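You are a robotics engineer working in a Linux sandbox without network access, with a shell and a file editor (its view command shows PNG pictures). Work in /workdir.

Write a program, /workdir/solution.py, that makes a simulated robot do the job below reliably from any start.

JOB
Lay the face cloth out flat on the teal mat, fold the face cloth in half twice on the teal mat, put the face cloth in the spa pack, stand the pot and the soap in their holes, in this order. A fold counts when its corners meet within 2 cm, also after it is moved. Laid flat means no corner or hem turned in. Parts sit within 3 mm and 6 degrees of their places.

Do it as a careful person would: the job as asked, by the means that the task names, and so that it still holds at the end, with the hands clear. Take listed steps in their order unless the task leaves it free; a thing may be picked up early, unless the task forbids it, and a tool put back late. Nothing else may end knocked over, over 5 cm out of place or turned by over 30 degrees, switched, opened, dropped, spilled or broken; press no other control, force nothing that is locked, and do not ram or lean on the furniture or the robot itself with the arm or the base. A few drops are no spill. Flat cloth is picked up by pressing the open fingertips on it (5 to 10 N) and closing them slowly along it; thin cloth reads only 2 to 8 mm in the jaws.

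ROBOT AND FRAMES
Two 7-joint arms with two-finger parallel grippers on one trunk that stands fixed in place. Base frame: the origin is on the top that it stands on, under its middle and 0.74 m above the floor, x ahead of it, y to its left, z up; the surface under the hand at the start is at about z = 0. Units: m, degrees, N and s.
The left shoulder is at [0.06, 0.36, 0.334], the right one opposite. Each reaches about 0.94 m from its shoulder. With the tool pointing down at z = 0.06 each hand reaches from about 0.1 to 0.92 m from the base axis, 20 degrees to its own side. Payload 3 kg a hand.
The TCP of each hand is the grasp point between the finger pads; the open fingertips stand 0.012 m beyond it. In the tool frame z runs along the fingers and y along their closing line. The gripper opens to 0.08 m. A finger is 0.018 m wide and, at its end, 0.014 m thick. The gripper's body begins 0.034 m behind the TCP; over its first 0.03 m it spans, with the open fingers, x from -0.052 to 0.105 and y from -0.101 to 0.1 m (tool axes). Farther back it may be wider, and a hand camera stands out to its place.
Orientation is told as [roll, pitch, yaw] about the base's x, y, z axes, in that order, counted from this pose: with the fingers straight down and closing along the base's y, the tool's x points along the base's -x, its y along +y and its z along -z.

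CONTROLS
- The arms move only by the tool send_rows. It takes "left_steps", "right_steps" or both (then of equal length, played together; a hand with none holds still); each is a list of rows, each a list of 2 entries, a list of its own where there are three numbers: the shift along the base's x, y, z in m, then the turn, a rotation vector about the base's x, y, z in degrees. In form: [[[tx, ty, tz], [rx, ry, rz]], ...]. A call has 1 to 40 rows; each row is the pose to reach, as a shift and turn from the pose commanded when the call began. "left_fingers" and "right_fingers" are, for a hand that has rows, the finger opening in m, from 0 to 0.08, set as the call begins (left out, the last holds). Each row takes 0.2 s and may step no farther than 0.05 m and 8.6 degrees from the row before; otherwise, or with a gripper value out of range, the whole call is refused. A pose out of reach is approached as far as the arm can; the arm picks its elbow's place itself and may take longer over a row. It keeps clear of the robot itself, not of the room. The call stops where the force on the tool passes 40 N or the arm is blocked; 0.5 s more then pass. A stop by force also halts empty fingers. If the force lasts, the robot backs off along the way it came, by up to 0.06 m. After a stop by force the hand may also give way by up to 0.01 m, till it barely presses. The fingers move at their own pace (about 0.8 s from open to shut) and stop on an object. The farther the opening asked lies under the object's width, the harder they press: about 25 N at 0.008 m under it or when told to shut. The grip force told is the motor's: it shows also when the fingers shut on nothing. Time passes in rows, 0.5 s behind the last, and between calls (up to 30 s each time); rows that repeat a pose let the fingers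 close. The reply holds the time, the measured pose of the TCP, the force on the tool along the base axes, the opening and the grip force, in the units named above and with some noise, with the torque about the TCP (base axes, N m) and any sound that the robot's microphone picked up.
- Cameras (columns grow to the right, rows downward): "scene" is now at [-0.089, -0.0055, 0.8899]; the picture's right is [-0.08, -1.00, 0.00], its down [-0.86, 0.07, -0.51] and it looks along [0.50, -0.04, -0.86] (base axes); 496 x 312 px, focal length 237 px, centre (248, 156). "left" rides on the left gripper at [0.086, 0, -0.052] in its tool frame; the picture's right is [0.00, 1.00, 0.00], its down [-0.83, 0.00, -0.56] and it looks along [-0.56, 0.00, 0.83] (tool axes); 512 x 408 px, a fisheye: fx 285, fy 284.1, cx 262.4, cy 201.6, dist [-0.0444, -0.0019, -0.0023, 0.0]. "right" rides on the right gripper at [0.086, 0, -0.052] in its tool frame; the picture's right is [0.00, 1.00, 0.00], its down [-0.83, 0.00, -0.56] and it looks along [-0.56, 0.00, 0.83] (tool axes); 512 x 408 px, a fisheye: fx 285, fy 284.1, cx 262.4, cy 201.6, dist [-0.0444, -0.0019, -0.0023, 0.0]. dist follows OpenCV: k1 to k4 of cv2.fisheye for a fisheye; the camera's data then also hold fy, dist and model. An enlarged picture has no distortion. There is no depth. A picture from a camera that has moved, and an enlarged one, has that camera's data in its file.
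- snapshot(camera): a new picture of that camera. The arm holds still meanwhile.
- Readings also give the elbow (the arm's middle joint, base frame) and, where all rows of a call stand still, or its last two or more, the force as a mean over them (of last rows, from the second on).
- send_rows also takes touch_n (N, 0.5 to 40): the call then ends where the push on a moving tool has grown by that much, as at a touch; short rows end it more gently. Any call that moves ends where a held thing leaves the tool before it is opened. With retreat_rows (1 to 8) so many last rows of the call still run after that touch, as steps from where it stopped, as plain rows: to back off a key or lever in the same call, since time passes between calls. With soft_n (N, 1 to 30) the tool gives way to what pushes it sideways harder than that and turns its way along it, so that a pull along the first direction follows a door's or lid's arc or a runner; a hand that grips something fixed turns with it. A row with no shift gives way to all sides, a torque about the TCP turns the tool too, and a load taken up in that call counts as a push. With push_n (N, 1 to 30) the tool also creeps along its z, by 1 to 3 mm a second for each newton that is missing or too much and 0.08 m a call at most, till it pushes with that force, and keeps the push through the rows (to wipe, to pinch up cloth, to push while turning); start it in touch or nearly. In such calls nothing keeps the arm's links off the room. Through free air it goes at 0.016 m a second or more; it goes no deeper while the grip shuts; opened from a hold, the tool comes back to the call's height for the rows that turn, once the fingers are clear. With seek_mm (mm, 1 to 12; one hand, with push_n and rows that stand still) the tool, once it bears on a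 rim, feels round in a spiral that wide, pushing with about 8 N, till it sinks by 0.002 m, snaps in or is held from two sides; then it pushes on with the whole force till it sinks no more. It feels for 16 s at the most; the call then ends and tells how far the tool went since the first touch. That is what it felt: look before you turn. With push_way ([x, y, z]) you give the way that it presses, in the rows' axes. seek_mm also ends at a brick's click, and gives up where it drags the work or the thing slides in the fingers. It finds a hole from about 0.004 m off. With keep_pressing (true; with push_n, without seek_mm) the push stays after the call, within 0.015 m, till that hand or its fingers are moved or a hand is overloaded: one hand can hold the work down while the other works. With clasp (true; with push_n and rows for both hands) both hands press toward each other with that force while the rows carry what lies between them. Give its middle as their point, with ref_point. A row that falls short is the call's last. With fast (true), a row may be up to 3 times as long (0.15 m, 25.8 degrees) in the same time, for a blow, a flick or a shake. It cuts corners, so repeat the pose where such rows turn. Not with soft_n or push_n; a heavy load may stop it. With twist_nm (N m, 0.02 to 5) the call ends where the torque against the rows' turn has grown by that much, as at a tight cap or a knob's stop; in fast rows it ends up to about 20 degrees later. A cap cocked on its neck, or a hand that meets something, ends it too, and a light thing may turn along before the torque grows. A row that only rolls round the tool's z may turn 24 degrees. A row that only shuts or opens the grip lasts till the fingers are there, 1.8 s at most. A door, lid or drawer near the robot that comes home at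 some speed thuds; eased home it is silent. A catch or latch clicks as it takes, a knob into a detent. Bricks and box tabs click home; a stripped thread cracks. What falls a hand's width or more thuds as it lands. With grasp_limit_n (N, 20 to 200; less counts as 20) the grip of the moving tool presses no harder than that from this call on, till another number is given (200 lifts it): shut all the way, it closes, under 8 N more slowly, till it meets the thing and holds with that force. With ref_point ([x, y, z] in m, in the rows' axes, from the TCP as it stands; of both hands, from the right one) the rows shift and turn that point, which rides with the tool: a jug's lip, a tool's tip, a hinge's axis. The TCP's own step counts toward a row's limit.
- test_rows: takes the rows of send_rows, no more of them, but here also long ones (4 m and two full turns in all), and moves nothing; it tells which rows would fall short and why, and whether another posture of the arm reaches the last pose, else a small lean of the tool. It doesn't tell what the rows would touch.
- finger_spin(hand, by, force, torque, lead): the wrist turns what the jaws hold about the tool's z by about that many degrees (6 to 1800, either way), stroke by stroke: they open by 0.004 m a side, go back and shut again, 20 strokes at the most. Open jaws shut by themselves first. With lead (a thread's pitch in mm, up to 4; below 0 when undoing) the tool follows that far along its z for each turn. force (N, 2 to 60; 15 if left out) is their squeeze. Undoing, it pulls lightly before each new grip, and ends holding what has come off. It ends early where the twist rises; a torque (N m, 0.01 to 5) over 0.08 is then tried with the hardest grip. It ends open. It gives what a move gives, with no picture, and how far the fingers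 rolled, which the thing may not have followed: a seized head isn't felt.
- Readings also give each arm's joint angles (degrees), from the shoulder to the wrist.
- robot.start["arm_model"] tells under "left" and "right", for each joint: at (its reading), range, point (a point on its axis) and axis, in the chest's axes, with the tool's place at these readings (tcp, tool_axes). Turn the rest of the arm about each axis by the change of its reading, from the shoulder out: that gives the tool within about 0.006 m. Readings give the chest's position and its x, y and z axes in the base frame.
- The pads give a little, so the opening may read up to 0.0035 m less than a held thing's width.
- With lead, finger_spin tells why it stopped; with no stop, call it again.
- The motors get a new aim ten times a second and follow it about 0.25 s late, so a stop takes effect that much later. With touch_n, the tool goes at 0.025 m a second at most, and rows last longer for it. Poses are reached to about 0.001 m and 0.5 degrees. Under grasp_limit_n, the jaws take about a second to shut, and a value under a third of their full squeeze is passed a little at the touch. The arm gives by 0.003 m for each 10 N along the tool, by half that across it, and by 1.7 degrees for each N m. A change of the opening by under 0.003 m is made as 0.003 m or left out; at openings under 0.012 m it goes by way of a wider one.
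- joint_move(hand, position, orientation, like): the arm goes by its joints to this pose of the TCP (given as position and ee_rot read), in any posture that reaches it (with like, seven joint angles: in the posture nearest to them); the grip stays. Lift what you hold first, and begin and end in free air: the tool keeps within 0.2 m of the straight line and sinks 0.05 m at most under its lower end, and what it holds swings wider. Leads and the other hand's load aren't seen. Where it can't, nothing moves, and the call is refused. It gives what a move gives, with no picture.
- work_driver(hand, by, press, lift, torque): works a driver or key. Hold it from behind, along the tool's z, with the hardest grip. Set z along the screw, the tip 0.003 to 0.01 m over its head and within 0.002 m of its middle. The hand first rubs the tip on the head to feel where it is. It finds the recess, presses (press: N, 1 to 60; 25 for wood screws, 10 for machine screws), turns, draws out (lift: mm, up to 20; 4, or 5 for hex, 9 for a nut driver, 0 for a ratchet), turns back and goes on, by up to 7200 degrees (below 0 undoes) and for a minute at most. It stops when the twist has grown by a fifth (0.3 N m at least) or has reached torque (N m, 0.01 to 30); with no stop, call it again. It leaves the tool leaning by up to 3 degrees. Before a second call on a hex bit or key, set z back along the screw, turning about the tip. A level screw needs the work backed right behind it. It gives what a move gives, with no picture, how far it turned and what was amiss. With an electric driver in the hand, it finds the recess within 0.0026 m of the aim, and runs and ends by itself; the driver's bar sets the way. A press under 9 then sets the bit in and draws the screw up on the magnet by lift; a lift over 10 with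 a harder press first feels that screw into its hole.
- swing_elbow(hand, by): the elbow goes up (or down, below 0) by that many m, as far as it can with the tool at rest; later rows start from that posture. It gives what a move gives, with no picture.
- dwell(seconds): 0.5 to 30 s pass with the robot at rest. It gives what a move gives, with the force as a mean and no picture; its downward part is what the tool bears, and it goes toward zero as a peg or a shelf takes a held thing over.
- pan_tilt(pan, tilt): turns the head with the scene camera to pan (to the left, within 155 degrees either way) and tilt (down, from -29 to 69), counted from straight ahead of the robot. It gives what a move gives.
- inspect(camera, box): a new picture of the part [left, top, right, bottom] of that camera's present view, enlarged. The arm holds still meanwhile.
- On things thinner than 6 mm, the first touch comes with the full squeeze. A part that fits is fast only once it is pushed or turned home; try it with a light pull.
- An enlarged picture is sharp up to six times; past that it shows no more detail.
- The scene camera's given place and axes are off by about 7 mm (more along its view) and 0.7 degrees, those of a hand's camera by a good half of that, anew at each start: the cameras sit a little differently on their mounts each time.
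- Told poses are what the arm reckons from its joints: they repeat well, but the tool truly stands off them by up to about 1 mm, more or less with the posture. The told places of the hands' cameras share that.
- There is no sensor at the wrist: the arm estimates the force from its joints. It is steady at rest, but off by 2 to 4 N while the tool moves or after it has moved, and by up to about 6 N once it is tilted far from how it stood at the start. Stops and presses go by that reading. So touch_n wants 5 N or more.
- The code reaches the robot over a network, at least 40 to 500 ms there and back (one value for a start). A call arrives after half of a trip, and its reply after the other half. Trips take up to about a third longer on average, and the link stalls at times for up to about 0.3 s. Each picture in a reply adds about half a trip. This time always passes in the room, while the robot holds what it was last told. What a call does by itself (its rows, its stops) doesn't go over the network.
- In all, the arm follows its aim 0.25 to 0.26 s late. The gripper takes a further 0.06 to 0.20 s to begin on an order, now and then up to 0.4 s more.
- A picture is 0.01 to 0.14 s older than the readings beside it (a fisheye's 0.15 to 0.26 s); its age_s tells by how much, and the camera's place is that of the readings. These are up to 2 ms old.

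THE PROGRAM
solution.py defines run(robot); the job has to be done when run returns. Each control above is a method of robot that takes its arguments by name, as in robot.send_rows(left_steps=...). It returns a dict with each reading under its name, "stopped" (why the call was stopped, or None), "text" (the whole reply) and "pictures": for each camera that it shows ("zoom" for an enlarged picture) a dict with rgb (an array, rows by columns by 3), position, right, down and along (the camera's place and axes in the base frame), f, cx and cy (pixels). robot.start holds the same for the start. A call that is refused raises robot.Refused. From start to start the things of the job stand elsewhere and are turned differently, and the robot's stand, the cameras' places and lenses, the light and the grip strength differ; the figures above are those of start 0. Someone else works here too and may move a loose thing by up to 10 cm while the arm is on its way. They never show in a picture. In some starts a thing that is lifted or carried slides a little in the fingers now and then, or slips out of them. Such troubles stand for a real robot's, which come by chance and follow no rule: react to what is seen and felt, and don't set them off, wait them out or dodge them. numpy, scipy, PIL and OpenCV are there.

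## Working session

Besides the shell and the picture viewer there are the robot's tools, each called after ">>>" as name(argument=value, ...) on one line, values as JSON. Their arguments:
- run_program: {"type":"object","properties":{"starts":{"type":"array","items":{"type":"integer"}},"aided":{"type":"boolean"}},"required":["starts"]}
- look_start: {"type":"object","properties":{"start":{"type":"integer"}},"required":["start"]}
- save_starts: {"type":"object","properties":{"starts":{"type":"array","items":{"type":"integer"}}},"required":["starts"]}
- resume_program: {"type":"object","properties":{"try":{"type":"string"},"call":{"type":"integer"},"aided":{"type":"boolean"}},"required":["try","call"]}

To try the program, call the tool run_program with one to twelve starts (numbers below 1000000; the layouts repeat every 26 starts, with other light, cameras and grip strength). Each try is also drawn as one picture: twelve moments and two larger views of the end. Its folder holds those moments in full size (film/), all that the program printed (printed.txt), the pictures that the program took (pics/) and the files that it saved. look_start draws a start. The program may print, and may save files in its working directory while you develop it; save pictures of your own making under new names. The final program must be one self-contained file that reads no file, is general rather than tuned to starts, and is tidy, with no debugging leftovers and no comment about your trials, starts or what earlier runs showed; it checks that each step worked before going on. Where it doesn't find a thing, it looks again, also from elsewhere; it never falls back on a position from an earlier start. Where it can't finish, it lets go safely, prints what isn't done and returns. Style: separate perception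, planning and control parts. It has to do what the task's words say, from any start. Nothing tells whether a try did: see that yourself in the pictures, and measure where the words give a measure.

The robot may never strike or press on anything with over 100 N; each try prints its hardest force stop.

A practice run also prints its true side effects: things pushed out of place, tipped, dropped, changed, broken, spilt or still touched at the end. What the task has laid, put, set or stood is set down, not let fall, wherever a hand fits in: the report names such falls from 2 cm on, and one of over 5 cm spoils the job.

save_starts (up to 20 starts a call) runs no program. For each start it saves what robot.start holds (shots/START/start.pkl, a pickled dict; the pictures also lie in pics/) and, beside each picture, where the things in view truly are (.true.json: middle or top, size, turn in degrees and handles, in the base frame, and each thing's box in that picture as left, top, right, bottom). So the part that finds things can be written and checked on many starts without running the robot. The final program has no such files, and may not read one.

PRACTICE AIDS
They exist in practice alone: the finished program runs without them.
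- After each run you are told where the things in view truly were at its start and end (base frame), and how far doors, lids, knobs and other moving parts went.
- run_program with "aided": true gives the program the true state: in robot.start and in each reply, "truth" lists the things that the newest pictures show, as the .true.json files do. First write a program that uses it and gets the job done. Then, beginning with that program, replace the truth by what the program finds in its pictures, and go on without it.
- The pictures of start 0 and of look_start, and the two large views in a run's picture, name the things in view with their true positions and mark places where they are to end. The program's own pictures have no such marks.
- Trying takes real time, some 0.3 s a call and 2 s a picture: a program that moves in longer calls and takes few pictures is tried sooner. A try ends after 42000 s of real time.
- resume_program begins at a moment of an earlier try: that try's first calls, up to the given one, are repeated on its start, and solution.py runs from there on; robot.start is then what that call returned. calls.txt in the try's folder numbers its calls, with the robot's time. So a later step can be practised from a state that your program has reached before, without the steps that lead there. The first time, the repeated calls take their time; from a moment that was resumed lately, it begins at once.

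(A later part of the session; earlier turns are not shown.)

>>> run_program(starts=[0,1,2,3,4,5,6,7,8,9,10,12], aided=true)

```text
start 0: the program ran to its end; ended at 316 s after 154 calls; force stops 0; side effects: none; picture: runs/021_start0/film.png
truly, at the start (base frame, m): face cloth middle [0.298, -0.378, 0.018], its own corners [[0.174, -0.421, 0.016], [0.349, -0.494, 0.007], [0.415, -0.358, 0.007], [0.242, -0.256, 0.011]], 40% lying open; teal mat top [0.5, -0.11, 0.0], turned 90.0 degrees; spa pack top [0.576, 0.206, 0.004], turned 85.0 degrees; spa pack middle [0.579, 0.244, 0.018], turned 85.0 degrees; night cream pot middle [0.403, 0.186, 0.016], turned 102.0 degrees; boxed soap middle [0.375, 0.302, 0.014], turned 14.0 degrees; face cloth tray middle [0.3, -0.377, 0.02], turned 67.0 degrees
truly, at the end (base frame, m): face cloth middle [0.302, -0.383, 0.018], its own corners [[0.178, -0.429, 0.016], [0.358, -0.5, 0.007], [0.418, -0.361, 0.007], [0.243, -0.263, 0.011]], 40% lying open; teal mat top [0.5, -0.11, 0.0], turned 90.0 degrees; spa pack top [0.572, 0.204, 0.004], turned 85.0 degrees; spa pack middle [0.576, 0.242, 0.018], turned 85.0 degrees; night cream pot middle [0.636, 0.342, 0.024], turned 101.0 degrees; boxed soap middle [0.548, 0.349, 0.022], turned 85.0 degrees; face cloth tray middle [0.302, -0.382, 0.02], turned 69.0 degrees
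Not done: lay out, fold and stow the cloth (the cloth does not lie flat)

start 1: the program ran to its end; ended at 331 s after 179 calls; force stops 0; side effects: none; picture: runs/021_start1/film.png
truly, at the start (base frame, m): face cloth middle [0.292, -0.282, 0.018], its own corners [[0.208, -0.384, 0.016], [0.396, -0.355, 0.007], [0.381, -0.204, 0.007], [0.181, -0.207, 0.011]], 40% lying open; teal mat top [0.5, -0.01, 0.0], turned 90.0 degrees; spa pack top [0.567, 0.307, 0.004], turned 90.0 degrees; spa pack middle [0.567, 0.345, 0.018], turned 90.0 degrees; night cream pot middle [0.375, 0.287, 0.016], turned 88.0 degrees; boxed soap middle [0.387, 0.362, 0.014], turned 117.0 degrees
truly, at the end (base frame, m): face cloth middle [0.565, 0.296, 0.016], its own corners [[0.629, 0.224, 0.023], [0.629, 0.231, 0.007], [0.638, 0.219, 0.008], [0.633, 0.209, 0.013]], 27% lying open; teal mat top [0.5, -0.01, 0.0], turned 90.0 degrees; spa pack top [0.566, 0.306, 0.004], turned 90.0 degrees; spa pack middle [0.566, 0.344, 0.018], turned 90.0 degrees; night cream pot middle [0.618, 0.446, 0.024], turned 88.0 degrees; boxed soap middle [0.532, 0.446, 0.022], turned 90.0 degrees; face cloth tray middle [0.297, -0.295, 0.02], turned 100.0 degrees

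start 2: the program ran to its end; ended at 491 s after 267 calls; force stops 0; side effects: spa tray was pushed out of place; picture: runs/021_start2/film.png
truly, at the start (base frame, m): face cloth middle [0.415, -0.277, 0.018], its own corners [[0.288, -0.312, 0.016], [0.457, -0.397, 0.007], [0.533, -0.265, 0.007], [0.367, -0.152, 0.011]], 40% lying open; teal mat top [0.5, -0.06, 0.0], turned 90.0 degrees; spa pack top [0.545, 0.489, 0.004], turned -81.0 degrees; spa pack middle [0.551, 0.451, 0.018], turned -81.0 degrees; night cream pot middle [0.418, 0.243, 0.016], turned 101.0 degrees; boxed soap middle [0.347, 0.32, 0.014], turned -52.0 degrees; face cloth tray middle [0.416, -0.276, 0.02], turned 64.0 degrees
truly, at the end (base frame, m): face cloth middle [0.451, -0.034, 0.015], its own corners [[0.574, 0.019, 0.007], [0.419, -0.142, 0.003], [0.44, 0.068, 0.007], [0.592, 0.001, 0.011]], 38% lying open; teal mat top [0.5, -0.06, 0.0], turned 90.0 degrees; spa pack top [0.544, 0.488, 0.004], turned -81.0 degrees; spa pack middle [0.551, 0.451, 0.018], turned -81.0 degrees; night cream pot middle [0.516, 0.34, 0.024], turned 106.0 degrees; boxed soap middle [0.347, 0.32, 0.014], turned -52.0 degrees; face cloth tray middle [0.419, -0.367, 0.02], turned 67.0 degrees
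Not done: lay out, fold and stow the cloth (the cloth does not lie flat)
Not done: stand the soap in its hole (a pose is out of reach)
Not done: put the tray back (a pose is out of reach)
Not done: take the hands clear (a pose is out of reach)

start 3: the program ran to its end; ended at 452 s after 207 calls; force stops 0; side effects: none; picture: runs/021_start3/film.png
truly, at the start (base frame, m): face cloth middle [0.413, -0.248, 0.018], its own corners [[0.392, -0.378, 0.016], [0.54, -0.259, 0.007], [0.452, -0.136, 0.007], [0.28, -0.239, 0.011]], 40% lying open; teal mat top [0.5, -0.01, 0.0], turned 90.0 degrees; spa pack top [0.577, 0.305, 0.004], turned 87.0 degrees; spa pack middle [0.579, 0.343, 0.018], turned 87.0 degrees; night cream pot middle [0.401, 0.279, 0.016], turned 80.0 degrees; boxed soap middle [0.37, 0.351, 0.014], turned 114.0 degrees; face cloth tray middle [0.413, -0.246, 0.02], turned 129.0 degrees
truly, at the end (base frame, m): face cloth middle [0.576, 0.294, 0.022], its own corners [[0.636, 0.226, 0.029], [0.632, 0.223, 0.007], [0.638, 0.233, 0.012], [0.638, 0.222, 0.011]], 24% lying open; teal mat top [0.5, -0.01, 0.0], turned 90.0 degrees; spa pack top [0.577, 0.305, 0.004], turned 87.0 degrees; spa pack middle [0.579, 0.343, 0.018], turned 87.0 degrees; night cream pot middle [0.636, 0.444, 0.024], turned 80.0 degrees; boxed soap middle [0.549, 0.447, 0.022], turned 87.0 degrees; face cloth tray middle [0.405, -0.261, 0.02], turned 132.0 degrees

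start 4: the program ran to its end; ended at 367 s after 186 calls; force stops 0; side effects: none; picture: runs/021_start4/film.png
truly, at the start (base frame, m): face cloth middle [0.322, -0.268, 0.018], its own corners [[0.191, -0.284, 0.016], [0.346, -0.393, 0.007], [0.441, -0.274, 0.007], [0.294, -0.138, 0.011]], 40% lying open; teal mat top [0.5, -0.01, 0.0], turned 90.0 degrees; spa pack top [0.575, 0.305, 0.004], turned 89.0 degrees; spa pack middle [0.576, 0.343, 0.018], turned 89.0 degrees; night cream pot middle [0.41, 0.258, 0.016], turned 104.0 degrees; boxed soap middle [0.379, 0.374, 0.014], turned -87.0 degrees; face cloth tray middle [0.324, -0.268, 0.02], turned 55.0 degrees
truly, at the end (base frame, m): face cloth middle [0.576, 0.296, 0.02], its own corners [[0.634, 0.22, 0.017], [0.653, 0.279, 0.007], [0.624, 0.219, 0.007], [0.631, 0.219, 0.011]], 25% lying open; teal mat top [0.5, -0.01, 0.0], turned 90.0 degrees; spa pack top [0.575, 0.305, 0.004], turned 89.0 degrees; spa pack middle [0.576, 0.343, 0.018], turned 89.0 degrees; night cream pot middle [0.63, 0.444, 0.024], turned 104.0 degrees; boxed soap middle [0.543, 0.446, 0.022], turned -92.0 degrees; face cloth tray middle [0.329, -0.271, 0.02], turned 56.0 degrees

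start 5: the program ran to its end; ended at 359 s after 213 calls; force stops 0; side effects: none; picture: runs/021_start5/film.png
truly, at the start (base frame, m): face cloth middle [0.379, -0.3, 0.018], its own corners [[0.293, -0.4, 0.016], [0.481, -0.376, 0.007], [0.471, -0.225, 0.007], [0.27, -0.223, 0.011]], 39% lying open; teal mat top [0.5, -0.01, 0.0], turned 90.0 degrees; spa pack top [0.577, 0.413, 0.004], turned -99.0 degrees; spa pack middle [0.571, 0.375, 0.018], turned -99.0 degrees; night cream pot middle [0.387, 0.277, 0.016], turned 86.0 degrees; boxed soap middle [0.338, 0.359, 0.014], turned -166.0 degrees; face cloth tray middle [0.38, -0.299, 0.02], turned 97.0 degrees
truly, at the end (base frame, m): face cloth middle [0.579, 0.401, 0.022], its own corners [[0.628, 0.328, 0.027], [0.63, 0.329, 0.007], [0.631, 0.323, 0.01], [0.627, 0.316, 0.011]], 25% lying open; teal mat top [0.5, -0.01, 0.0], turned 90.0 degrees; spa pack top [0.578, 0.412, 0.004], turned -98.0 degrees; spa pack middle [0.573, 0.375, 0.018], turned -98.0 degrees; night cream pot middle [0.506, 0.28, 0.024], turned 87.0 degrees; boxed soap middle [0.269, 0.329, 0.014], turned -169.0 degrees; face cloth tray middle [0.402, -0.285, 0.02], turned 91.0 degrees
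Not done: stand the soap in its hole (a pose is out of reach)
Not done: take the hands clear (a pose is out of reach)

start 6: the program ran to its end; ended at 331 s after 161 calls; force stops 0; side effects: none; picture: runs/021_start6/film.png
truly, at the start (base frame, m): face cloth middle [0.28, -0.318, 0.018], its own corners [[0.19, -0.414, 0.016], [0.379, -0.398, 0.007], [0.375, -0.247, 0.007], [0.175, -0.237, 0.011]], 40% lying open; teal mat top [0.5, -0.01, 0.0], turned 90.0 degrees; spa pack top [0.559, 0.308, 0.004], turned 80.0 degrees; spa pack middle [0.565, 0.345, 0.018], turned 80.0 degrees; night cream pot middle [0.371, 0.248, 0.016], turned 94.0 degrees; boxed soap middle [0.33, 0.356, 0.014], turned 54.0 degrees; face cloth tray middle [0.281, -0.317, 0.02], turned 95.0 degrees
truly, at the end (base frame, m): face cloth middle [0.504, 0.003, 0.003], its own corners [[0.65, -0.159, 0.003], [0.355, -0.148, 0.003], [0.362, 0.154, 0.005], [0.661, 0.136, 0.004]], 100% lying open; teal mat top [0.5, -0.01, 0.0], turned 90.0 degrees; spa pack top [0.557, 0.308, 0.004], turned 80.0 degrees; spa pack middle [0.563, 0.346, 0.018], turned 80.0 degrees; night cream pot middle [0.632, 0.439, 0.024], turned 93.0 degrees; boxed soap middle [0.546, 0.453, 0.022], turned 80.0 degrees; face cloth tray middle [0.282, -0.312, 0.02], turned 96.0 degrees
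Not done: lay out, fold and stow the cloth (the cloth does not lie flat)

start 7: the program ran to its end; ended at 365 s after 207 calls; force stops 0; side effects: none; picture: runs/021_start7/film.png
truly, at the start (base frame, m): face cloth middle [0.47, -0.232, 0.018], its own corners [[0.422, -0.355, 0.016], [0.591, -0.27, 0.007], [0.53, -0.131, 0.007], [0.341, -0.196, 0.011]], 40% lying open; teal mat top [0.5, -0.01, 0.0], turned 90.0 degrees; spa pack top [0.579, 0.299, 0.004], turned 91.0 degrees; spa pack middle [0.578, 0.337, 0.018], turned 91.0 degrees; night cream pot middle [0.414, 0.274, 0.016], turned 92.0 degrees; boxed soap middle [0.361, 0.355, 0.014], turned 111.0 degrees; face cloth tray middle [0.47, -0.231, 0.02], turned 117.0 degrees
truly, at the end (base frame, m): face cloth middle [0.581, 0.289, 0.022], its own corners [[0.645, 0.226, 0.028], [0.645, 0.226, 0.007], [0.641, 0.222, 0.009], [0.644, 0.215, 0.012]], 25% lying open; teal mat top [0.5, -0.01, 0.0], turned 90.0 degrees; spa pack top [0.579, 0.299, 0.004], turned 91.0 degrees; spa pack middle [0.578, 0.337, 0.018], turned 91.0 degrees; night cream pot middle [0.628, 0.441, 0.024], turned 91.0 degrees; boxed soap middle [0.542, 0.44, 0.022], turned 92.0 degrees; face cloth tray middle [0.468, -0.235, 0.02], turned 117.0 degrees

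start 8: the program ran to its end; ended at 331 s after 213 calls; force stops 0; side effects: none; picture: runs/021_start8/film.png
truly, at the start (base frame, m): face cloth middle [0.41, -0.317, 0.018], its own corners [[0.302, -0.393, 0.016], [0.49, -0.415, 0.007], [0.516, -0.266, 0.007], [0.322, -0.216, 0.011]], 40% lying open; teal mat top [0.5, -0.01, 0.0], turned 90.0 degrees; spa pack top [0.563, 0.307, 0.004], turned 88.0 degrees; spa pack middle [0.565, 0.345, 0.018], turned 88.0 degrees; night cream pot middle [0.408, 0.264, 0.016], turned 96.0 degrees; boxed soap middle [0.386, 0.364, 0.014], turned -144.0 degrees; face cloth tray middle [0.41, -0.316, 0.02], turned 83.0 degrees
truly, at the end (base frame, m): face cloth middle [0.472, -0.017, 0.004], its own corners [[0.33, 0.153, 0.003], [0.389, -0.132, 0.003], [0.599, -0.181, 0.003], [0.624, 0.118, 0.009]], 96% lying open; teal mat top [0.5, -0.01, 0.0], turned 90.0 degrees; spa pack top [0.564, 0.309, 0.004], turned 88.0 degrees; spa pack middle [0.565, 0.347, 0.018], turned 88.0 degrees; night cream pot middle [0.621, 0.448, 0.024], turned 54.0 degrees; boxed soap middle [0.531, 0.452, 0.029], turned -93.0 degrees; face cloth tray middle [0.41, -0.316, 0.02], turned 83.0 degrees
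Not done: lay out, fold and stow the cloth (the cloth does not lie flat)
Not done: stand the soap in its hole (the soap has moved)

start 9: the program ran to its end; ended at 336 s after 207 calls; force stops 0; side effects: none; picture: runs/021_start9/film.png
truly, at the start (base frame, m): face cloth middle [0.339, -0.248, 0.018], its own corners [[0.259, -0.352, 0.016], [0.445, -0.317, 0.007], [0.426, -0.167, 0.007], [0.226, -0.177, 0.011]], 40% lying open; teal mat top [0.5, -0.01, 0.0], turned 90.0 degrees; spa pack top [0.577, 0.302, 0.004], turned 93.0 degrees; spa pack middle [0.575, 0.34, 0.018], turned 93.0 degrees; night cream pot middle [0.405, 0.259, 0.016], turned 93.0 degrees; boxed soap middle [0.331, 0.392, 0.014], turned -48.0 degrees; face cloth tray middle [0.34, -0.246, 0.02], turned 101.0 degrees
truly, at the end (base frame, m): face cloth middle [0.579, 0.29, 0.016], its own corners [[0.652, 0.218, 0.013], [0.657, 0.233, 0.007], [0.629, 0.214, 0.007], [0.645, 0.209, 0.01]], 27% lying open; teal mat top [0.5, -0.01, 0.0], turned 90.0 degrees; spa pack top [0.579, 0.306, 0.004], turned 93.0 degrees; spa pack middle [0.577, 0.344, 0.018], turned 93.0 degrees; night cream pot middle [0.625, 0.448, 0.024], turned 93.0 degrees; boxed soap middle [0.537, 0.444, 0.022], turned -87.0 degrees; face cloth tray middle [0.341, -0.248, 0.02], turned 100.0 degrees
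Not done: stand the soap in its hole (the fingers do not fit round the soap)

start 10: the program ran to its end; ended at 375 s after 231 calls; force stops 0; side effects: none; picture: runs/021_start10/film.png
truly, at the start (base frame, m): face cloth middle [0.335, -0.284, 0.018], its own corners [[0.204, -0.298, 0.016], [0.357, -0.409, 0.007], [0.454, -0.292, 0.007], [0.309, -0.153, 0.011]], 40% lying open; teal mat top [0.5, -0.01, 0.0], turned 90.0 degrees; spa pack top [0.56, 0.305, 0.004], turned 86.0 degrees; spa pack middle [0.562, 0.343, 0.018], turned 86.0 degrees; night cream pot middle [0.395, 0.258, 0.016], turned 79.0 degrees; boxed soap middle [0.355, 0.358, 0.014], turned -21.0 degrees
truly, at the end (base frame, m): face cloth middle [0.556, 0.296, 0.017], its own corners [[0.622, 0.226, 0.023], [0.623, 0.233, 0.007], [0.633, 0.226, 0.009], [0.612, 0.205, 0.007]], 28% lying open; teal mat top [0.5, -0.01, 0.0], turned 90.0 degrees; spa pack top [0.562, 0.309, 0.004], turned 86.0 degrees; spa pack middle [0.565, 0.347, 0.018], turned 86.0 degrees; night cream pot middle [0.624, 0.446, 0.024], turned 29.0 degrees; boxed soap middle [0.537, 0.451, 0.028], turned 86.0 degrees; face cloth tray middle [0.337, -0.288, 0.02], turned 54.0 degrees
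Not done: stand the soap in its hole (the fingers do not fit round the soap)

start 12: the program ran to its end; ended at 414 s after 211 calls; force stops 0; side effects: none; picture: runs/021_start12/film.png
truly, at the start (base frame, m): face cloth middle [0.36, -0.246, 0.018], its own corners [[0.232, -0.279, 0.016], [0.4, -0.366, 0.007], [0.478, -0.236, 0.007], [0.314, -0.12, 0.011]], 40% lying open; teal mat top [0.5, -0.01, 0.0], turned 90.0 degrees; spa pack top [0.584, 0.301, 0.004], turned 94.0 degrees; spa pack middle [0.581, 0.339, 0.018], turned 94.0 degrees; night cream pot middle [0.381, 0.289, 0.016], turned 117.0 degrees; boxed soap middle [0.33, 0.363, 0.014], turned 68.0 degrees; face cloth tray middle [0.361, -0.245, 0.02], turned 63.0 degrees
truly, at the end (base frame, m): face cloth middle [0.584, 0.289, 0.021], its own corners [[0.646, 0.229, 0.023], [0.649, 0.235, 0.007], [0.656, 0.226, 0.007], [0.647, 0.209, 0.008]], 26% lying open; teal mat top [0.5, -0.01, 0.0], turned 90.0 degrees; spa pack top [0.584, 0.301, 0.004], turned 94.0 degrees; spa pack middle [0.582, 0.339, 0.018], turned 94.0 degrees; night cream pot middle [0.626, 0.447, 0.024], turned 61.0 degrees; boxed soap middle [0.539, 0.44, 0.022], turned 94.0 degrees; face cloth tray middle [0.365, -0.25, 0.02], turned 61.0 degrees
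```

```bash
cd /workdir; for s in 0 6 8 2; do echo "=== $s"; cut -c1-250 runs/021_start$s/log.txt | grep -v -E "^ *[0-9]+ +[0-9.]+ (hole|held|felt|pot|soap|pack) |>> (pick|insert|is_seated)" | head -48; done
```

```text
=== 0
   0    0.0 >> survey
  10    9.5 mat [499.7, -110.1] -0.1 z0.0 {'name': 'teal mat', 'top': [0.5, -0.11, 0.0], 'size': [0.39, 0.39], 'yaw': 90.0}
  21   27.6 tray [299.9, -377.0] 67.5 z0.0 True TRUE [300, -377] 67.0 tilt 0 foot 0.0
  28   48.7 tray [290.4, -413.2] 67.5 z0.0 True TRUE [289, -414] 67.0 tilt 0 foot 0.0
  35   70.6 tray [287.8, -417.2] 67.5 z0.0 True TRUE [288, -418] 67.0 tilt 0 foot 0.0
  35   70.6 >> lay_from_tray
  37   74.3    TXT test_rows left hand would fall short: row 6, 7 (row 6: the arm would meet the robot's body; short by 0.015 m and 0.0 degrees; no clear posture reaches the last pose from here; it d
  38   74.3    TXT test_rows left hand would fall short: row 6, 7 (row 6: the arm would meet the other arm; short by 0.043 m and 102.0 degrees; another posture of the arm reaches the last pose)
  41   81.2    TXT send_rows left hand out of reach, approached as far as the arm can: row 1 (row 1: the arm would meet the robot's body; short by 0.004 m and 0.0 degrees)
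  41   81.2 SETBACK a pose is out of reach
  44   88.9 tray [289.8, -417.2] 67.5 z0.0 True TRUE [288, -418] 67.0 tilt 0 foot 0.0
  44   88.9 >> lay_from_tray
  46   92.7    TXT test_rows left hand would fall short: row 6, 7 (row 6: the arm would meet the robot's body; short by 0.015 m and 0.0 degrees; no clear posture reaches the last pose from here; it d
  47   92.7    TXT test_rows left hand would fall short: row 6, 7 (row 6: the arm would meet the other arm; short by 0.044 m and 103.0 degrees; another posture of the arm reaches the last pose)
  50  100.2    TXT send_rows left hand out of reach, approached as far as the arm can: row 1 (row 1: the arm would meet the robot's body; short by 0.004 m and 0.0 degrees)
  50  100.2 SETBACK a pose is out of reach
  53  108.6 tray [289.8, -417.2] 67.5 z0.0 True TRUE [288, -418] 67.0 tilt 0 foot 0.0
  53  108.6 >> lay_from_tray
  55  112.4    TXT test_rows left hand would fall short: row 6, 7 (row 6: the arm would meet the robot's body; short by 0.015 m and 0.0 degrees; no clear posture reaches the last pose from here; it d
  56  112.4    TXT test_rows left hand would fall short: row 6, 7 (row 6: the arm would meet the other arm; short by 0.044 m and 104.0 degrees; another posture of the arm reaches the last pose)
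  59  120.0    TXT send_rows left hand out of reach, approached as far as the arm can: row 1 (row 1: the arm would meet the robot's body; short by 0.004 m and 0.0 degrees)
  59  120.0 SETBACK a pose is out of reach
  62  128.3 tray [289.8, -417.2] 67.5 z0.0 True TRUE [288, -418] 67.0 tilt 0 foot 0.0
  62  128.3 >> lay_from_tray
  64  132.0    TXT test_rows left hand would fall short: row 6, 7 (row 6: the arm would meet the robot's body; short by 0.015 m and 0.0 degrees; no clear posture reaches the last pose from here; it d
  65  132.0    TXT test_rows left hand would fall short: row 6, 7 (row 6: the arm would meet the other arm; short by 0.044 m and 104.0 degrees; another posture of the arm reaches the last pose)
  68  139.6    TXT send_rows left hand out of reach, approached as far as the arm can: row 1 (row 1: the arm would meet the robot's body; short by 0.004 m and 0.0 degrees)
  68  139.6 SETBACK a pose is out of reach
  71  147.5 tray [289.8, -417.2] 67.5 z0.0 True TRUE [288, -418] 67.0 tilt 0 foot 0.0
  71  147.5 >> lay_from_tray
  73  151.2    TXT test_rows left hand would fall short: row 6, 7 (row 6: the arm would meet the robot's body; short by 0.016 m and 0.0 degrees; no clear posture reaches the last pose from here; it d
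  74  151.2    TXT test_rows left hand would fall short: row 6, 7 (row 6: the arm would meet the other arm; short by 0.044 m and 104.0 degrees; another posture of the arm reaches the last pose)
  77  158.0    TXT send_rows left hand out of reach, approached as far as the arm can: row 1 (row 1: the arm would meet the robot's body; short by 0.004 m and 0.0 degrees)
  77  158.0 SETBACK a pose is out of reach
  77  158.0 SETBACK the cloth does not lie flat
 109  208.6 RES seated pot True TRUE [640, 344] 101.0 tilt 0 foot 0.008 [1.5 0.5]
 129  253.9    TXT send_rows the left tool went since the first touch: [-0.0049, -0.0028, -0.0018]
 137  264.1 RES seated soap True TRUE [548, 349] 85.0 tilt 0 foot 0.008 [0.9 0.2]
 137  264.1 >> restore_tray
 140  269.1 tray [289.8, -417.2] 67.5 z0.0 True TRUE [288, -418] 67.0 tilt 0 foot 0.0
 146  290.1 tray [287.8, -417.2] 69.0 z0.0 True TRUE [288, -418] 67.0 tilt 0 foot 0.0
 153  312.5 tray [303.9, -381.0] 69.0 z0.0 True TRUE [302, -382] 69.0 tilt 0 foot 0.0
 154  316.4 END real 1215 s
=== 6
   0    0.0 >> survey
  10   11.9 mat [499.7, -10.3] 0.0 z0.0 {'name': 'teal mat', 'top': [0.5, -0.01, 0.0], 'size': [0.39, 0.39], 'yaw': 90.0}
  18   32.3 tray [279.7, -316.5] 94.5 z0.0 True TRUE [281, -317] 95.0 tilt 0 foot 0.0
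  18   32.3 >> lay_from_tray
  20   36.5    TXT test_rows left hand would fall short: row 6, 7 (row 6: the arm would meet the robot's body; short by 0.014 m and 0.0 degrees; no clear posture reaches the last pose from here; it d
  27   52.8 pinch l [198, -278, 21] w4.1 g23
  36   73.7 SETBACK the fingers caught too little of the cloth
  38   80.4 >> drape
  44   97.8 tray [283.7, -308.5] 96.0 z0.0 False TRUE [282, -312] 96.0 tilt 0 foot 0.0
  47  101.3 cloth area 0.342 corners [([603, -53], 116), ([682, 22], 90), ([305, -5], 61), ([556, -49], 158)]  TRUE open 0.40 top 51 c0-c3 [254, -51, 10] c1-c2 [180, 38, 5]
  47  101.3 >> lay_again
  52  113.4 pinch l [355, 3, 18] w4.1 g23 r [592, -23, 16] w6.1 g23
  53  116.6    TXT send_rows left hand out of reach, approached as far as the arm can: row 12 (row 12: the arm would meet the other arm; short by 0.011 m and 3.0 degrees)
  53  116.6 SETBACK a pose is out of reach
  55  123.1 >> drape
  61  138.4 tray [283.7, -310.5] 96.0 z0.0 False TRUE [282, -312] 96.0 tilt 0 foot 0.0
  64  141.9 cloth area 0.370 corners [([679, 48], 64), ([304, -20], 74)]  TRUE open 0.42 top 38 c0-c3 [208, -51, 0] c1-c2 [191, 35, 9]
  64  141.9 >> lay_again
  64  141.9 >> draw_out
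  69  154.3 pinch l [649, 35, 17] w4.9 g23
  69  154.3 >> drape
  75  166.9 cloth area 0.351 corners [([591, 7], 131), ([562, 101], 94), ([317, -38], 87)]  TRUE open 0.39 top 40 c0-c3 [4, -61, 1] c1-c2 [-247, -56, 12]
  75  166.9 >> lay_again
  82  184.3 pinch l [553, 74, 19] w7.0 g15 r [342, -18, 18] w5.2 g2
  84  191.0 stretched 271
  90  199.6 cloth area 0.775 corners [([626, -111], 81), ([560, 179], 89), ([350, 141], 110), ([354, -155], 76)]  TRUE open 0.81 top 40 sides [296, 263, 287, 137] mid [497, 8]
  90  199.6 >> lay_again
  95  210.1 pinch l [540, 157, 16] w4.6 g23 r [602, -99, 16] w4.1 g23
  99  219.8 SETBACK the cloth does not lie flat
 132  276.9 RES seated pot True TRUE [633, 438] 93.0 tilt 0 foot 0.008 [0.1 0.8]
 152  316.4    TXT send_rows the left tool went since the first touch: [0.0014, -0.0001, -0.0059]
 152  316.4    TXT send_rows stopped in row 3 (left hand): it sank and bears again, or is held from two sides; the commanded pose is now the measured one
 160  328.4 RES seated soap True TRUE [546, 453] 80.0 tilt 0 foot 0.008 [-0.9 -0.7]
 160  328.4 >> restore_tray
 161  330.4 END real 2356 s
=== 8
   0    0.0 >> survey
  10    8.8 mat [500.5, -8.8] -0.1 z0.0 {'name': 'teal mat', 'top': [0.5, -0.01, 0.0], 'size': [0.39, 0.39], 'yaw': 90.0}
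  18   26.5 tray [409.6, -314.6] 84.0 z0.0 True TRUE [410, -316] 83.0 tilt 0 foot 0.0
  18   26.5 >> lay_from_tray
  28   46.6 pinch l [340, -262, 20] w4.3 g9
  36   60.0 pinch r [487, -275, 24] w6.1 g23
  39   66.8 stretched 270
  45   74.5 cloth area 0.709 corners [([512, -189], 122), ([647, -135], 120), ([642, 173], 51), ([379, 70], 85)]  TRUE open 0.75 top 28 sides [277, 265, 63, 288] mid [518, -5]
  45   74.5 >> lay_again
  53   92.3 SETBACK the fingers caught too little of the cloth
  56   97.9 tray [413.6, -314.6] 84.0 z0.0 False TRUE [410, -316] 83.0 tilt 0 foot 0.0
  59  101.5 cloth area 0.719 corners [([512, -190], 121), ([649, -136], 119), ([636, 170], 62), ([376, 70], 84)]  TRUE open 0.75 top 24 sides [278, 267, 63, 288] mid [516, -5]
  59  101.5 >> lay_again
  67  118.8 SETBACK the fingers caught too little of the cloth
  70  124.3 tray [409.6, -314.6] 84.0 z0.0 False TRUE [410, -316] 83.0 tilt 0 foot 0.0
  73  127.9 cloth area 0.713 corners [([512, -190], 122), ([649, -134], 120), ([632, 133], 125), ([637, 158], 9), ([371, 69], 81)]  TRUE open 0.76 top 24 sides [279, 269, 63, 288] mid [514, -6]
  73  127.9 >> lay_again
  79  139.5 SETBACK the fingers caught too little of the cloth
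  82  145.1 tray [411.6, -312.6] 84.0 z0.0 False TRUE [410, -316] 83.0 tilt 0 foot 0.0
  85  148.0 cloth area 0.725 corners [([511, -191], 123), ([649, -135], 119), ([630, 171], 67), ([369, 67], 79)]  TRUE open 0.76 top 24 sides [282, 269, 64, 289] mid [513, -6]
  85  148.0 >> lay_again
  93  168.9 SETBACK the fingers caught too little of the cloth
  96  175.1 tray [409.6, -312.6] 84.0 z0.0 False TRUE [410, -316] 83.0 tilt 0 foot 0.0
  99  178.5 cloth area 0.732 corners [([509, -192], 123), ([648, -135], 118), ([630, 171], 67), ([365, 65], 81)]  TRUE open 0.76 top 24 sides [283, 269, 66, 289] mid [511, -8]
  99  178.5 >> lay_again
 104  188.0 pinch l [397, 58, 16] w4.2 g45 r [522, -167, 18] w4.2 g45
 106  192.9 stretched 263
 109  198.8 SETBACK the cloth does not lie flat
 142  245.5 RES seated pot True TRUE [620, 446] 55.0 tilt 0 foot 0.008 [-0.4  0.2]
 162  273.6    TXT send_rows the left tool went since the first touch: [-0.0015, 0.0004, -0.0054]
 162  273.6    TXT send_rows stopped in row 3 (left hand): it sank and bears again, or is held from two sides; the commanded pose is now the measured one
 170  282.8 RES seated soap False TRUE [537, 449] -92.0 tilt 10 foot 0.008 [-0.4 -3.4]
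 170  282.8 SETBACK the soap does not sit in its hole
 190  304.9    TXT send_rows the left tool went since the first touch: [0.0022, 0.0003, -0.0057]
 190  304.9    TXT send_rows stopped in row 3 (left hand): it sank and bears again, or is held from two sides; the commanded pose is now the measured one
 198  314.2 RES seated soap False TRUE [531, 452] -93.0 tilt 10 foot 0.008 [0.4 1.6]
 198  314.2 SETBACK the soap does not sit in its hole
 210  327.0 SETBACK the soap has moved
 212  329.6 >> restore_tray
 213  331.1 END real 2255 s
=== 2
   0    0.0 >> survey
  10    9.4 mat [501.4, -60.1] 0.3 z0.0 {'name': 'teal mat', 'top': [0.5, -0.06, 0.0], 'size': [0.39, 0.39], 'yaw': 90.0}
  18   26.6 tray [419.9, -274.9] 64.5 z0.0 True TRUE [416, -276] 64.0 tilt 0 foot 0.0
  25   46.5 tray [395.2, -357.0] 64.5 z0.0 True TRUE [391, -359] 65.0 tilt 0 foot 0.0
  32   64.7 tray [393.4, -363.0] 64.5 z0.0 True TRUE [389, -364] 65.0 tilt 0 foot 0.0
  39   83.5 tray [392.3, -365.0] 64.5 z0.0 True TRUE [389, -366] 65.0 tilt 0 foot 0.0
  39   83.5 >> lay_from_tray
  47   99.3 pinch l [338, -290, 20] w4.9 g16
  55  112.5 pinch r [464, -347, 24] w8.8 g25
  58  118.6 stretched 236
  64  127.1 cloth area 0.737 corners [([648, -187], 94), ([595, 89], 119), ([365, 51], 81), ([439, -241], 85)]  TRUE open 0.78 top 45 sides [223, 298, 172, 289] mid [498, -72]
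  64  127.1 >> lay_again
  71  142.1 pinch l [390, 40, 16] w4.6 g26 r [455, -219, 17] w5.6 g4
  78  152.9 cloth area 0.971 corners [([647, -191], 89), ([631, 108], 88), ([336, 88], 84), ([349, -204], 86)] flat TRUE open 1.00 top 7 sides [296, 295, 297, 300] mid [491, -51]
  78  152.9 RES flat TRUE open 1.00 top 7 sides [296, 295, 297, 300] mid [491, -51]
  78  152.9 >> fold_once
  82  161.6 pinch l [489, 79, 16] w4.9 g16 r [504, -178, 17] w3.5 g26
  88  170.6 cloth area 0.505 corners [([560, -208], 129), ([580, -183], 136), ([559, 107], 116), ([424, 96], 91), ([429, -204], 89)]  TRUE open 0.53 top 18 c0-c3 [-10, 19, -2] c1-c2 [17, 15, -4]
  88  170.6 RES fold1 size [316, 157] area 0.501 ledge x+ 0 y- 0 y+ 17 w [148, 146] TRUE open 0.53 top 18 c0-c3 [-10, 19, -2] c1-c2 [17, 15, -4]
  90  170.6 >> fold_twice
  95  184.3 pinch l [516, 70, 18] w7.3 g18
 101  192.6 stack 4 size [231, 188] area 0.333 ledge x+ 0 y- 14 y+ 0 TRUE open 0.38 top 41 c0-c3 [58, 177, -18] c1-c2 [16, 16, -4]
 102  192.6 RES fold2 size [231, 188] area 0.333 ledge x+ 0 y- 14 y+ 0 TRUE open 0.38 top 41 c0-c3 [58, 177, -18] c1-c2 [16, 16, -4]
 102  192.6 SETBACK the corners do not meet after the second fold
 105  197.3 cloth area 0.343 corners [([563, -186], 132), ([584, -161], 136), ([624, 6], 79), ([562, 44], 122), ([430, -36], 128), ([432, -187], 88)]  TRUE open 0.38 top 41 c0-c3 [58, 177, -18] c1-c2 [16, 16, -4]
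 105  197.3 >> lay_again
 112  211.3 pinch l [597, 6, 17] w5.9 g8 r [454, -153, 20] w3.5 g26
 114  218.0 stretched 310
 124  233.6 cloth area 0.382 corners [([514, -315], 92), ([638, -251], 109), ([638, -194], 103), ([329, -101], 60), ([374, -251], 88)]  TRUE open 0.40 top 38 c0-c3 [-26, 46, 6] c1-c2 [-56, -49, 0]
 124  233.6 >> lay_again
 133  248.7 SETBACK the fingers caught too little of the cloth
 136  256.0 tray [404.3, -357.0] 66.0 z0.0 False TRUE [403, -358] 66.0 tilt 0 foot 0.0
 143  275.0 tray [403.0, -363.6] 66.0 z0.0 False TRUE [402, -364] 66.0 tilt 0 foot 0.0
 150  284.5 cloth area 0.383 corners [([519, -316], 99), ([640, -249], 109), ([640, -196], 104), ([330, -101], 59), ([375, -254], 90)]  TRUE open 0.40 top 39 c0-c3 [-21, 51, 5] c1-c2 [-48, -47, 0]
 150  284.5 >> lay_again
 159  298.8 SETBACK the fingers caught too little of the cloth
 162  306.1 tray [413.0, -357.6] 67.5 z0.0 False TRUE [411, -358] 66.0 tilt 0 foot 0.0
 169  326.4 tray [412.2, -360.0] 67.5 z0.0 False TRUE [410, -363] 67.0 tilt 0 foot 0.0
 176  345.9 tray [411.5, -364.0] 67.5 z0.0 False TRUE [410, -365] 67.0 tilt 0 foot 0.0
 183  355.7 cloth area 0.383 corners [([536, -315], 114), ([637, -247], 110), ([637, -201], 106), ([324, -105], 55), ([374, -253], 101)]  TRUE open 0.40 top 39 c0-c3 [-25, 49, 5] c1-c2 [-39, -44, 0]
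 183  355.7 >> lay_again
 192  369.9 SETBACK the fingers caught too little of the cloth
 195  377.5 tray [425.5, -352.0] 67.5 z0.0 False TRUE [422, -354] 68.0 tilt 0 foot 0.0
 202  396.2 tray [422.3, -364.0] 67.5 z0.0 False TRUE [419, -367] 67.0 tilt 0 foot 0.0
 209  405.9 cloth area 0.382 corners [([543, -319], 111), ([633, -251], 119), ([633, -204], 105), ([322, -118], 63), ([371, -251], 134)]  TRUE open 0.40 top 40 c0-c3 [-23, 53, 3] c1-c2 [-27, -35, 0]
 209  405.9 >> lay_again
 210  405.9    TXT test_rows left hand would fall short: row 3 (row 3: the arm would meet the other arm; short by 0.009 m and 2.0 degrees; another posture of the arm reaches the last pose)
 211  405.9    TXT test_rows left hand would fall short: row 1, 2, 3, 4, 5, 6 (row 1: the arm is stretched; short by 0.033 m and 28.0 degrees; no clear posture reaches the last pose from here; it doe
```

```bash
cd /workdir; for s in 0 1 2 3 4 5 6 7 8 9 10 12; do echo "=== $s $(grep END runs/021_start$s/log.txt)"; grep -E "RES (flat|fold|stow)|>> (lay|dra)" runs/021_start$s/log.txt | cut -c13-210 | sed -E 's/>> lay_from_tray/T/; s/>> lay_again/A/; s/>> draw_out/O/; s/>> drape/D/' | awk '{ if (length($0)<3) printf "%s ", $0; else print }'; done
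```

```text
=== 0  154  316.4 END real 1215 s
T T T T T === 1  179  330.7 END real 2468 s
T A A RES flat TRUE open 1.00 top 7 sides [297, 302, 299, 296] mid [502, 7]
RES fold1 size [312, 162] area 0.509 ledge x+ 0 y- 0 y+ 10 w [148, 151] TRUE open 0.54 top 17 c0-c3 [-10, 9, -4] c1-c2 [-9, 4, -4]
RES fold2 size [161, 161] area 0.261 ledge x+ 16 y- 15 y+ 0 TRUE open 0.28 top 43 x [-5, -1, 8, 0] y [2, 9, 5, -16] z [22, 3, 6, 13] SPREAD 25
RES stow size [160, 153] area 0.250 ledge x+ 12 y- 10 y+ 0 off [0, -9] TRUE open 0.27 top 35 x [-3, -3, 6, 1] y [4, 10, -2, -11] z [23, 7, 8, 13] SPREAD 21
=== 2  267  491.4 END real 2950 s
T A RES flat TRUE open 1.00 top 7 sides [296, 295, 297, 300] mid [491, -51]
RES fold1 size [316, 157] area 0.501 ledge x+ 0 y- 0 y+ 17 w [148, 146] TRUE open 0.53 top 18 c0-c3 [-10, 19, -2] c1-c2 [17, 15, -4]
RES fold2 size [231, 188] area 0.333 ledge x+ 0 y- 14 y+ 0 TRUE open 0.38 top 41 c0-c3 [58, 177, -18] c1-c2 [16, 16, -4]
A A A A A O D === 3  207  452.1 END real 2896 s
T A A A RES flat TRUE open 1.00 top 8 sides [300, 297, 294, 301] mid [492, -13]
RES fold1 size [312, 157] area 0.492 ledge x+ 0 y- 0 y+ 12 w [147, 146] TRUE open 0.53 top 17 c0-c3 [-8, 13, -1] c1-c2 [11, 13, -3]
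RES fold2 size [160, 155] area 0.249 ledge x+ 6 y- 11 y+ 0 TRUE open 0.28 top 42 x [-5, 9, -2, -3] y [-2, 15, 1, -15] z [17, 3, 6, 8] SPREAD 32
RES stow size [159, 144] area 0.225 ledge x+ 9 y- 0 y+ 0 off [1, -11] TRUE open 0.24 top 49 x [0, -4, 2, 2] y [0, -3, 7, -4] z [29, 7, 12, 11] SPREAD 12
=== 4  186  367.2 END real 2300 s
T A RES flat TRUE open 1.00 top 8 sides [301, 297, 296, 300] mid [493, -10]
RES fold1 size [319, 152] area 0.504 ledge x+ 0 y- 0 y+ 18 w [149, 148] TRUE open 0.53 top 33 c0-c3 [-5, 20, -1] c1-c2 [25, 17, 0]
RES fold2 size [156, 155] area 0.246 ledge x+ 14 y- 4 y+ 0 TRUE open 0.27 top 42 x [-3, 14, -10, -2] y [-4, 13, -5, -5] z [19, 3, 3, 13] SPREAD 30
RES stow size [161, 142] area 0.225 ledge x+ 0 y- 5 y+ 0 off [-1, -8] TRUE open 0.25 top 43 x [-1, 18, -11, -4] y [-14, 45, -15, -15] z [17, 7, 7, 11] SPREAD 67
=== 5  213  359.0 END real 2588 s
T A A A A RES flat TRUE open 1.00 top 9 sides [302, 301, 291, 295] mid [504, -5]
RES fold1 size [315, 163] area 0.501 ledge x+ 0 y- 0 y+ 14 w [147, 146] TRUE open 0.53 top 17 c0-c3 [-9, 15, 0] c1-c2 [6, 14, -2]
RES fold2 size [161, 158] area 0.256 ledge x+ 14 y- 12 y+ 0 TRUE open 0.28 top 36 x [-7, 7, 3, -4] y [-2, 16, 2, -15] z [19, 4, 5, 11] SPREAD 33
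RES stow size [164, 145] area 0.233 ledge x+ 11 y- 7 y+ 0 off [2, -12] TRUE open 0.25 top 50 x [-1, 1, 2, -2] y [5, 5, -1, -8] z [27, 7, 10, 11] SPREAD 13
=== 6  161  330.4 END real 2356 s
T D A D A O D A A === 7  207  365.3 END real 2504 s
T A A A RES flat TRUE open 1.00 top 8 sides [294, 298, 300, 297] mid [508, -5]
RES fold1 size [315, 160] area 0.503 ledge x+ 0 y- 0 y+ 16 w [147, 147] TRUE open 0.53 top 17 c0-c3 [-5, 15, -1] c1-c2 [9, 15, -1]
RES fold2 size [160, 158] area 0.256 ledge x+ 12 y- 11 y+ 0 TRUE open 0.28 top 39 x [-4, 7, -1, -2] y [0, 15, 0, -14] z [20, 5, 4, 12] SPREAD 30
RES stow size [161, 147] area 0.233 ledge x+ 8 y- 5 y+ 0 off [4, -11] TRUE open 0.25 top 49 x [1, 1, -3, 0] y [4, 4, 0, -7] z [28, 7, 9, 12] SPREAD 11
=== 8  213  331.1 END real 2255 s
T A A A A A === 9  207  335.5 END real 2308 s
T A RES flat TRUE open 1.00 top 8 sides [297, 295, 293, 301] mid [491, -1]
RES fold1 size [312, 152] area 0.489 ledge x+ 0 y- 0 y+ 15 w [149, 144] TRUE open 0.51 top 33 c0-c3 [-4, 15, -1] c1-c2 [25, 12, -1]
RES fold2 size [158, 147] area 0.242 ledge x+ 4 y- 11 y+ 0 TRUE open 0.26 top 53 x [5, 9, -15, 2] y [2, 12, -1, -11] z [14, 3, 4, 9] SPREAD 27
RES stow size [153, 153] area 0.239 ledge x+ 4 y- 6 y+ 0 off [2, -15] TRUE open 0.28 top 38 x [6, 11, -17, -1] y [0, 15, -5, -9] z [13, 7, 7, 10] SPREAD 34
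=== 10  231  374.5 END real 2492 s
T A RES flat TRUE open 1.00 top 11 sides [297, 296, 301, 299] mid [492, -6]
RES fold1 size [311, 162] area 0.506 ledge x+ 0 y- 0 y+ 5 w [147, 152] TRUE open 0.53 top 18 c0-c3 [-1, 7, -9] c1-c2 [-10, 6, -2]
RES fold2 size [168, 164] area 0.269 ledge x+ 19 y- 19 y+ 0 TRUE open 0.28 top 45 x [-5, 0, 12, -8] y [1, 12, 8, -20] z [19, 3, 6, 5] SPREAD 35
RES stow size [162, 159] area 0.257 ledge x+ 12 y- 17 y+ 0 off [-2, -10] TRUE open 0.28 top 38 x [0, 1, 11, -10] y [4, 11, 4, -19] z [23, 7, 9, 7] SPREAD 32
=== 12  211  413.8 END real 2494 s
T T A RES flat TRUE open 1.00 top 8 sides [300, 297, 297, 298] mid [496, -9]
RES fold1 size [314, 162] area 0.507 ledge x+ 0 y- 0 y+ 10 w [148, 150] TRUE open 0.54 top 18 c0-c3 [-9, 13, -1] c1-c2 [-3, 9, -4]
RES fold2 size [164, 159] area 0.260 ledge x+ 12 y- 16 y+ 0 TRUE open 0.28 top 39 x [-6, 4, 6, -5] y [2, 14, 5, -19] z [19, 3, 7, 12] SPREAD 34
RES stow size [161, 150] area 0.236 ledge x+ 14 y- 14 y+ 0 off [1, -11] TRUE open 0.26 top 49 x [-3, 0, 7, -2] y [4, 10, 2, -15] z [23, 7, 7, 8] SPREAD 25
```

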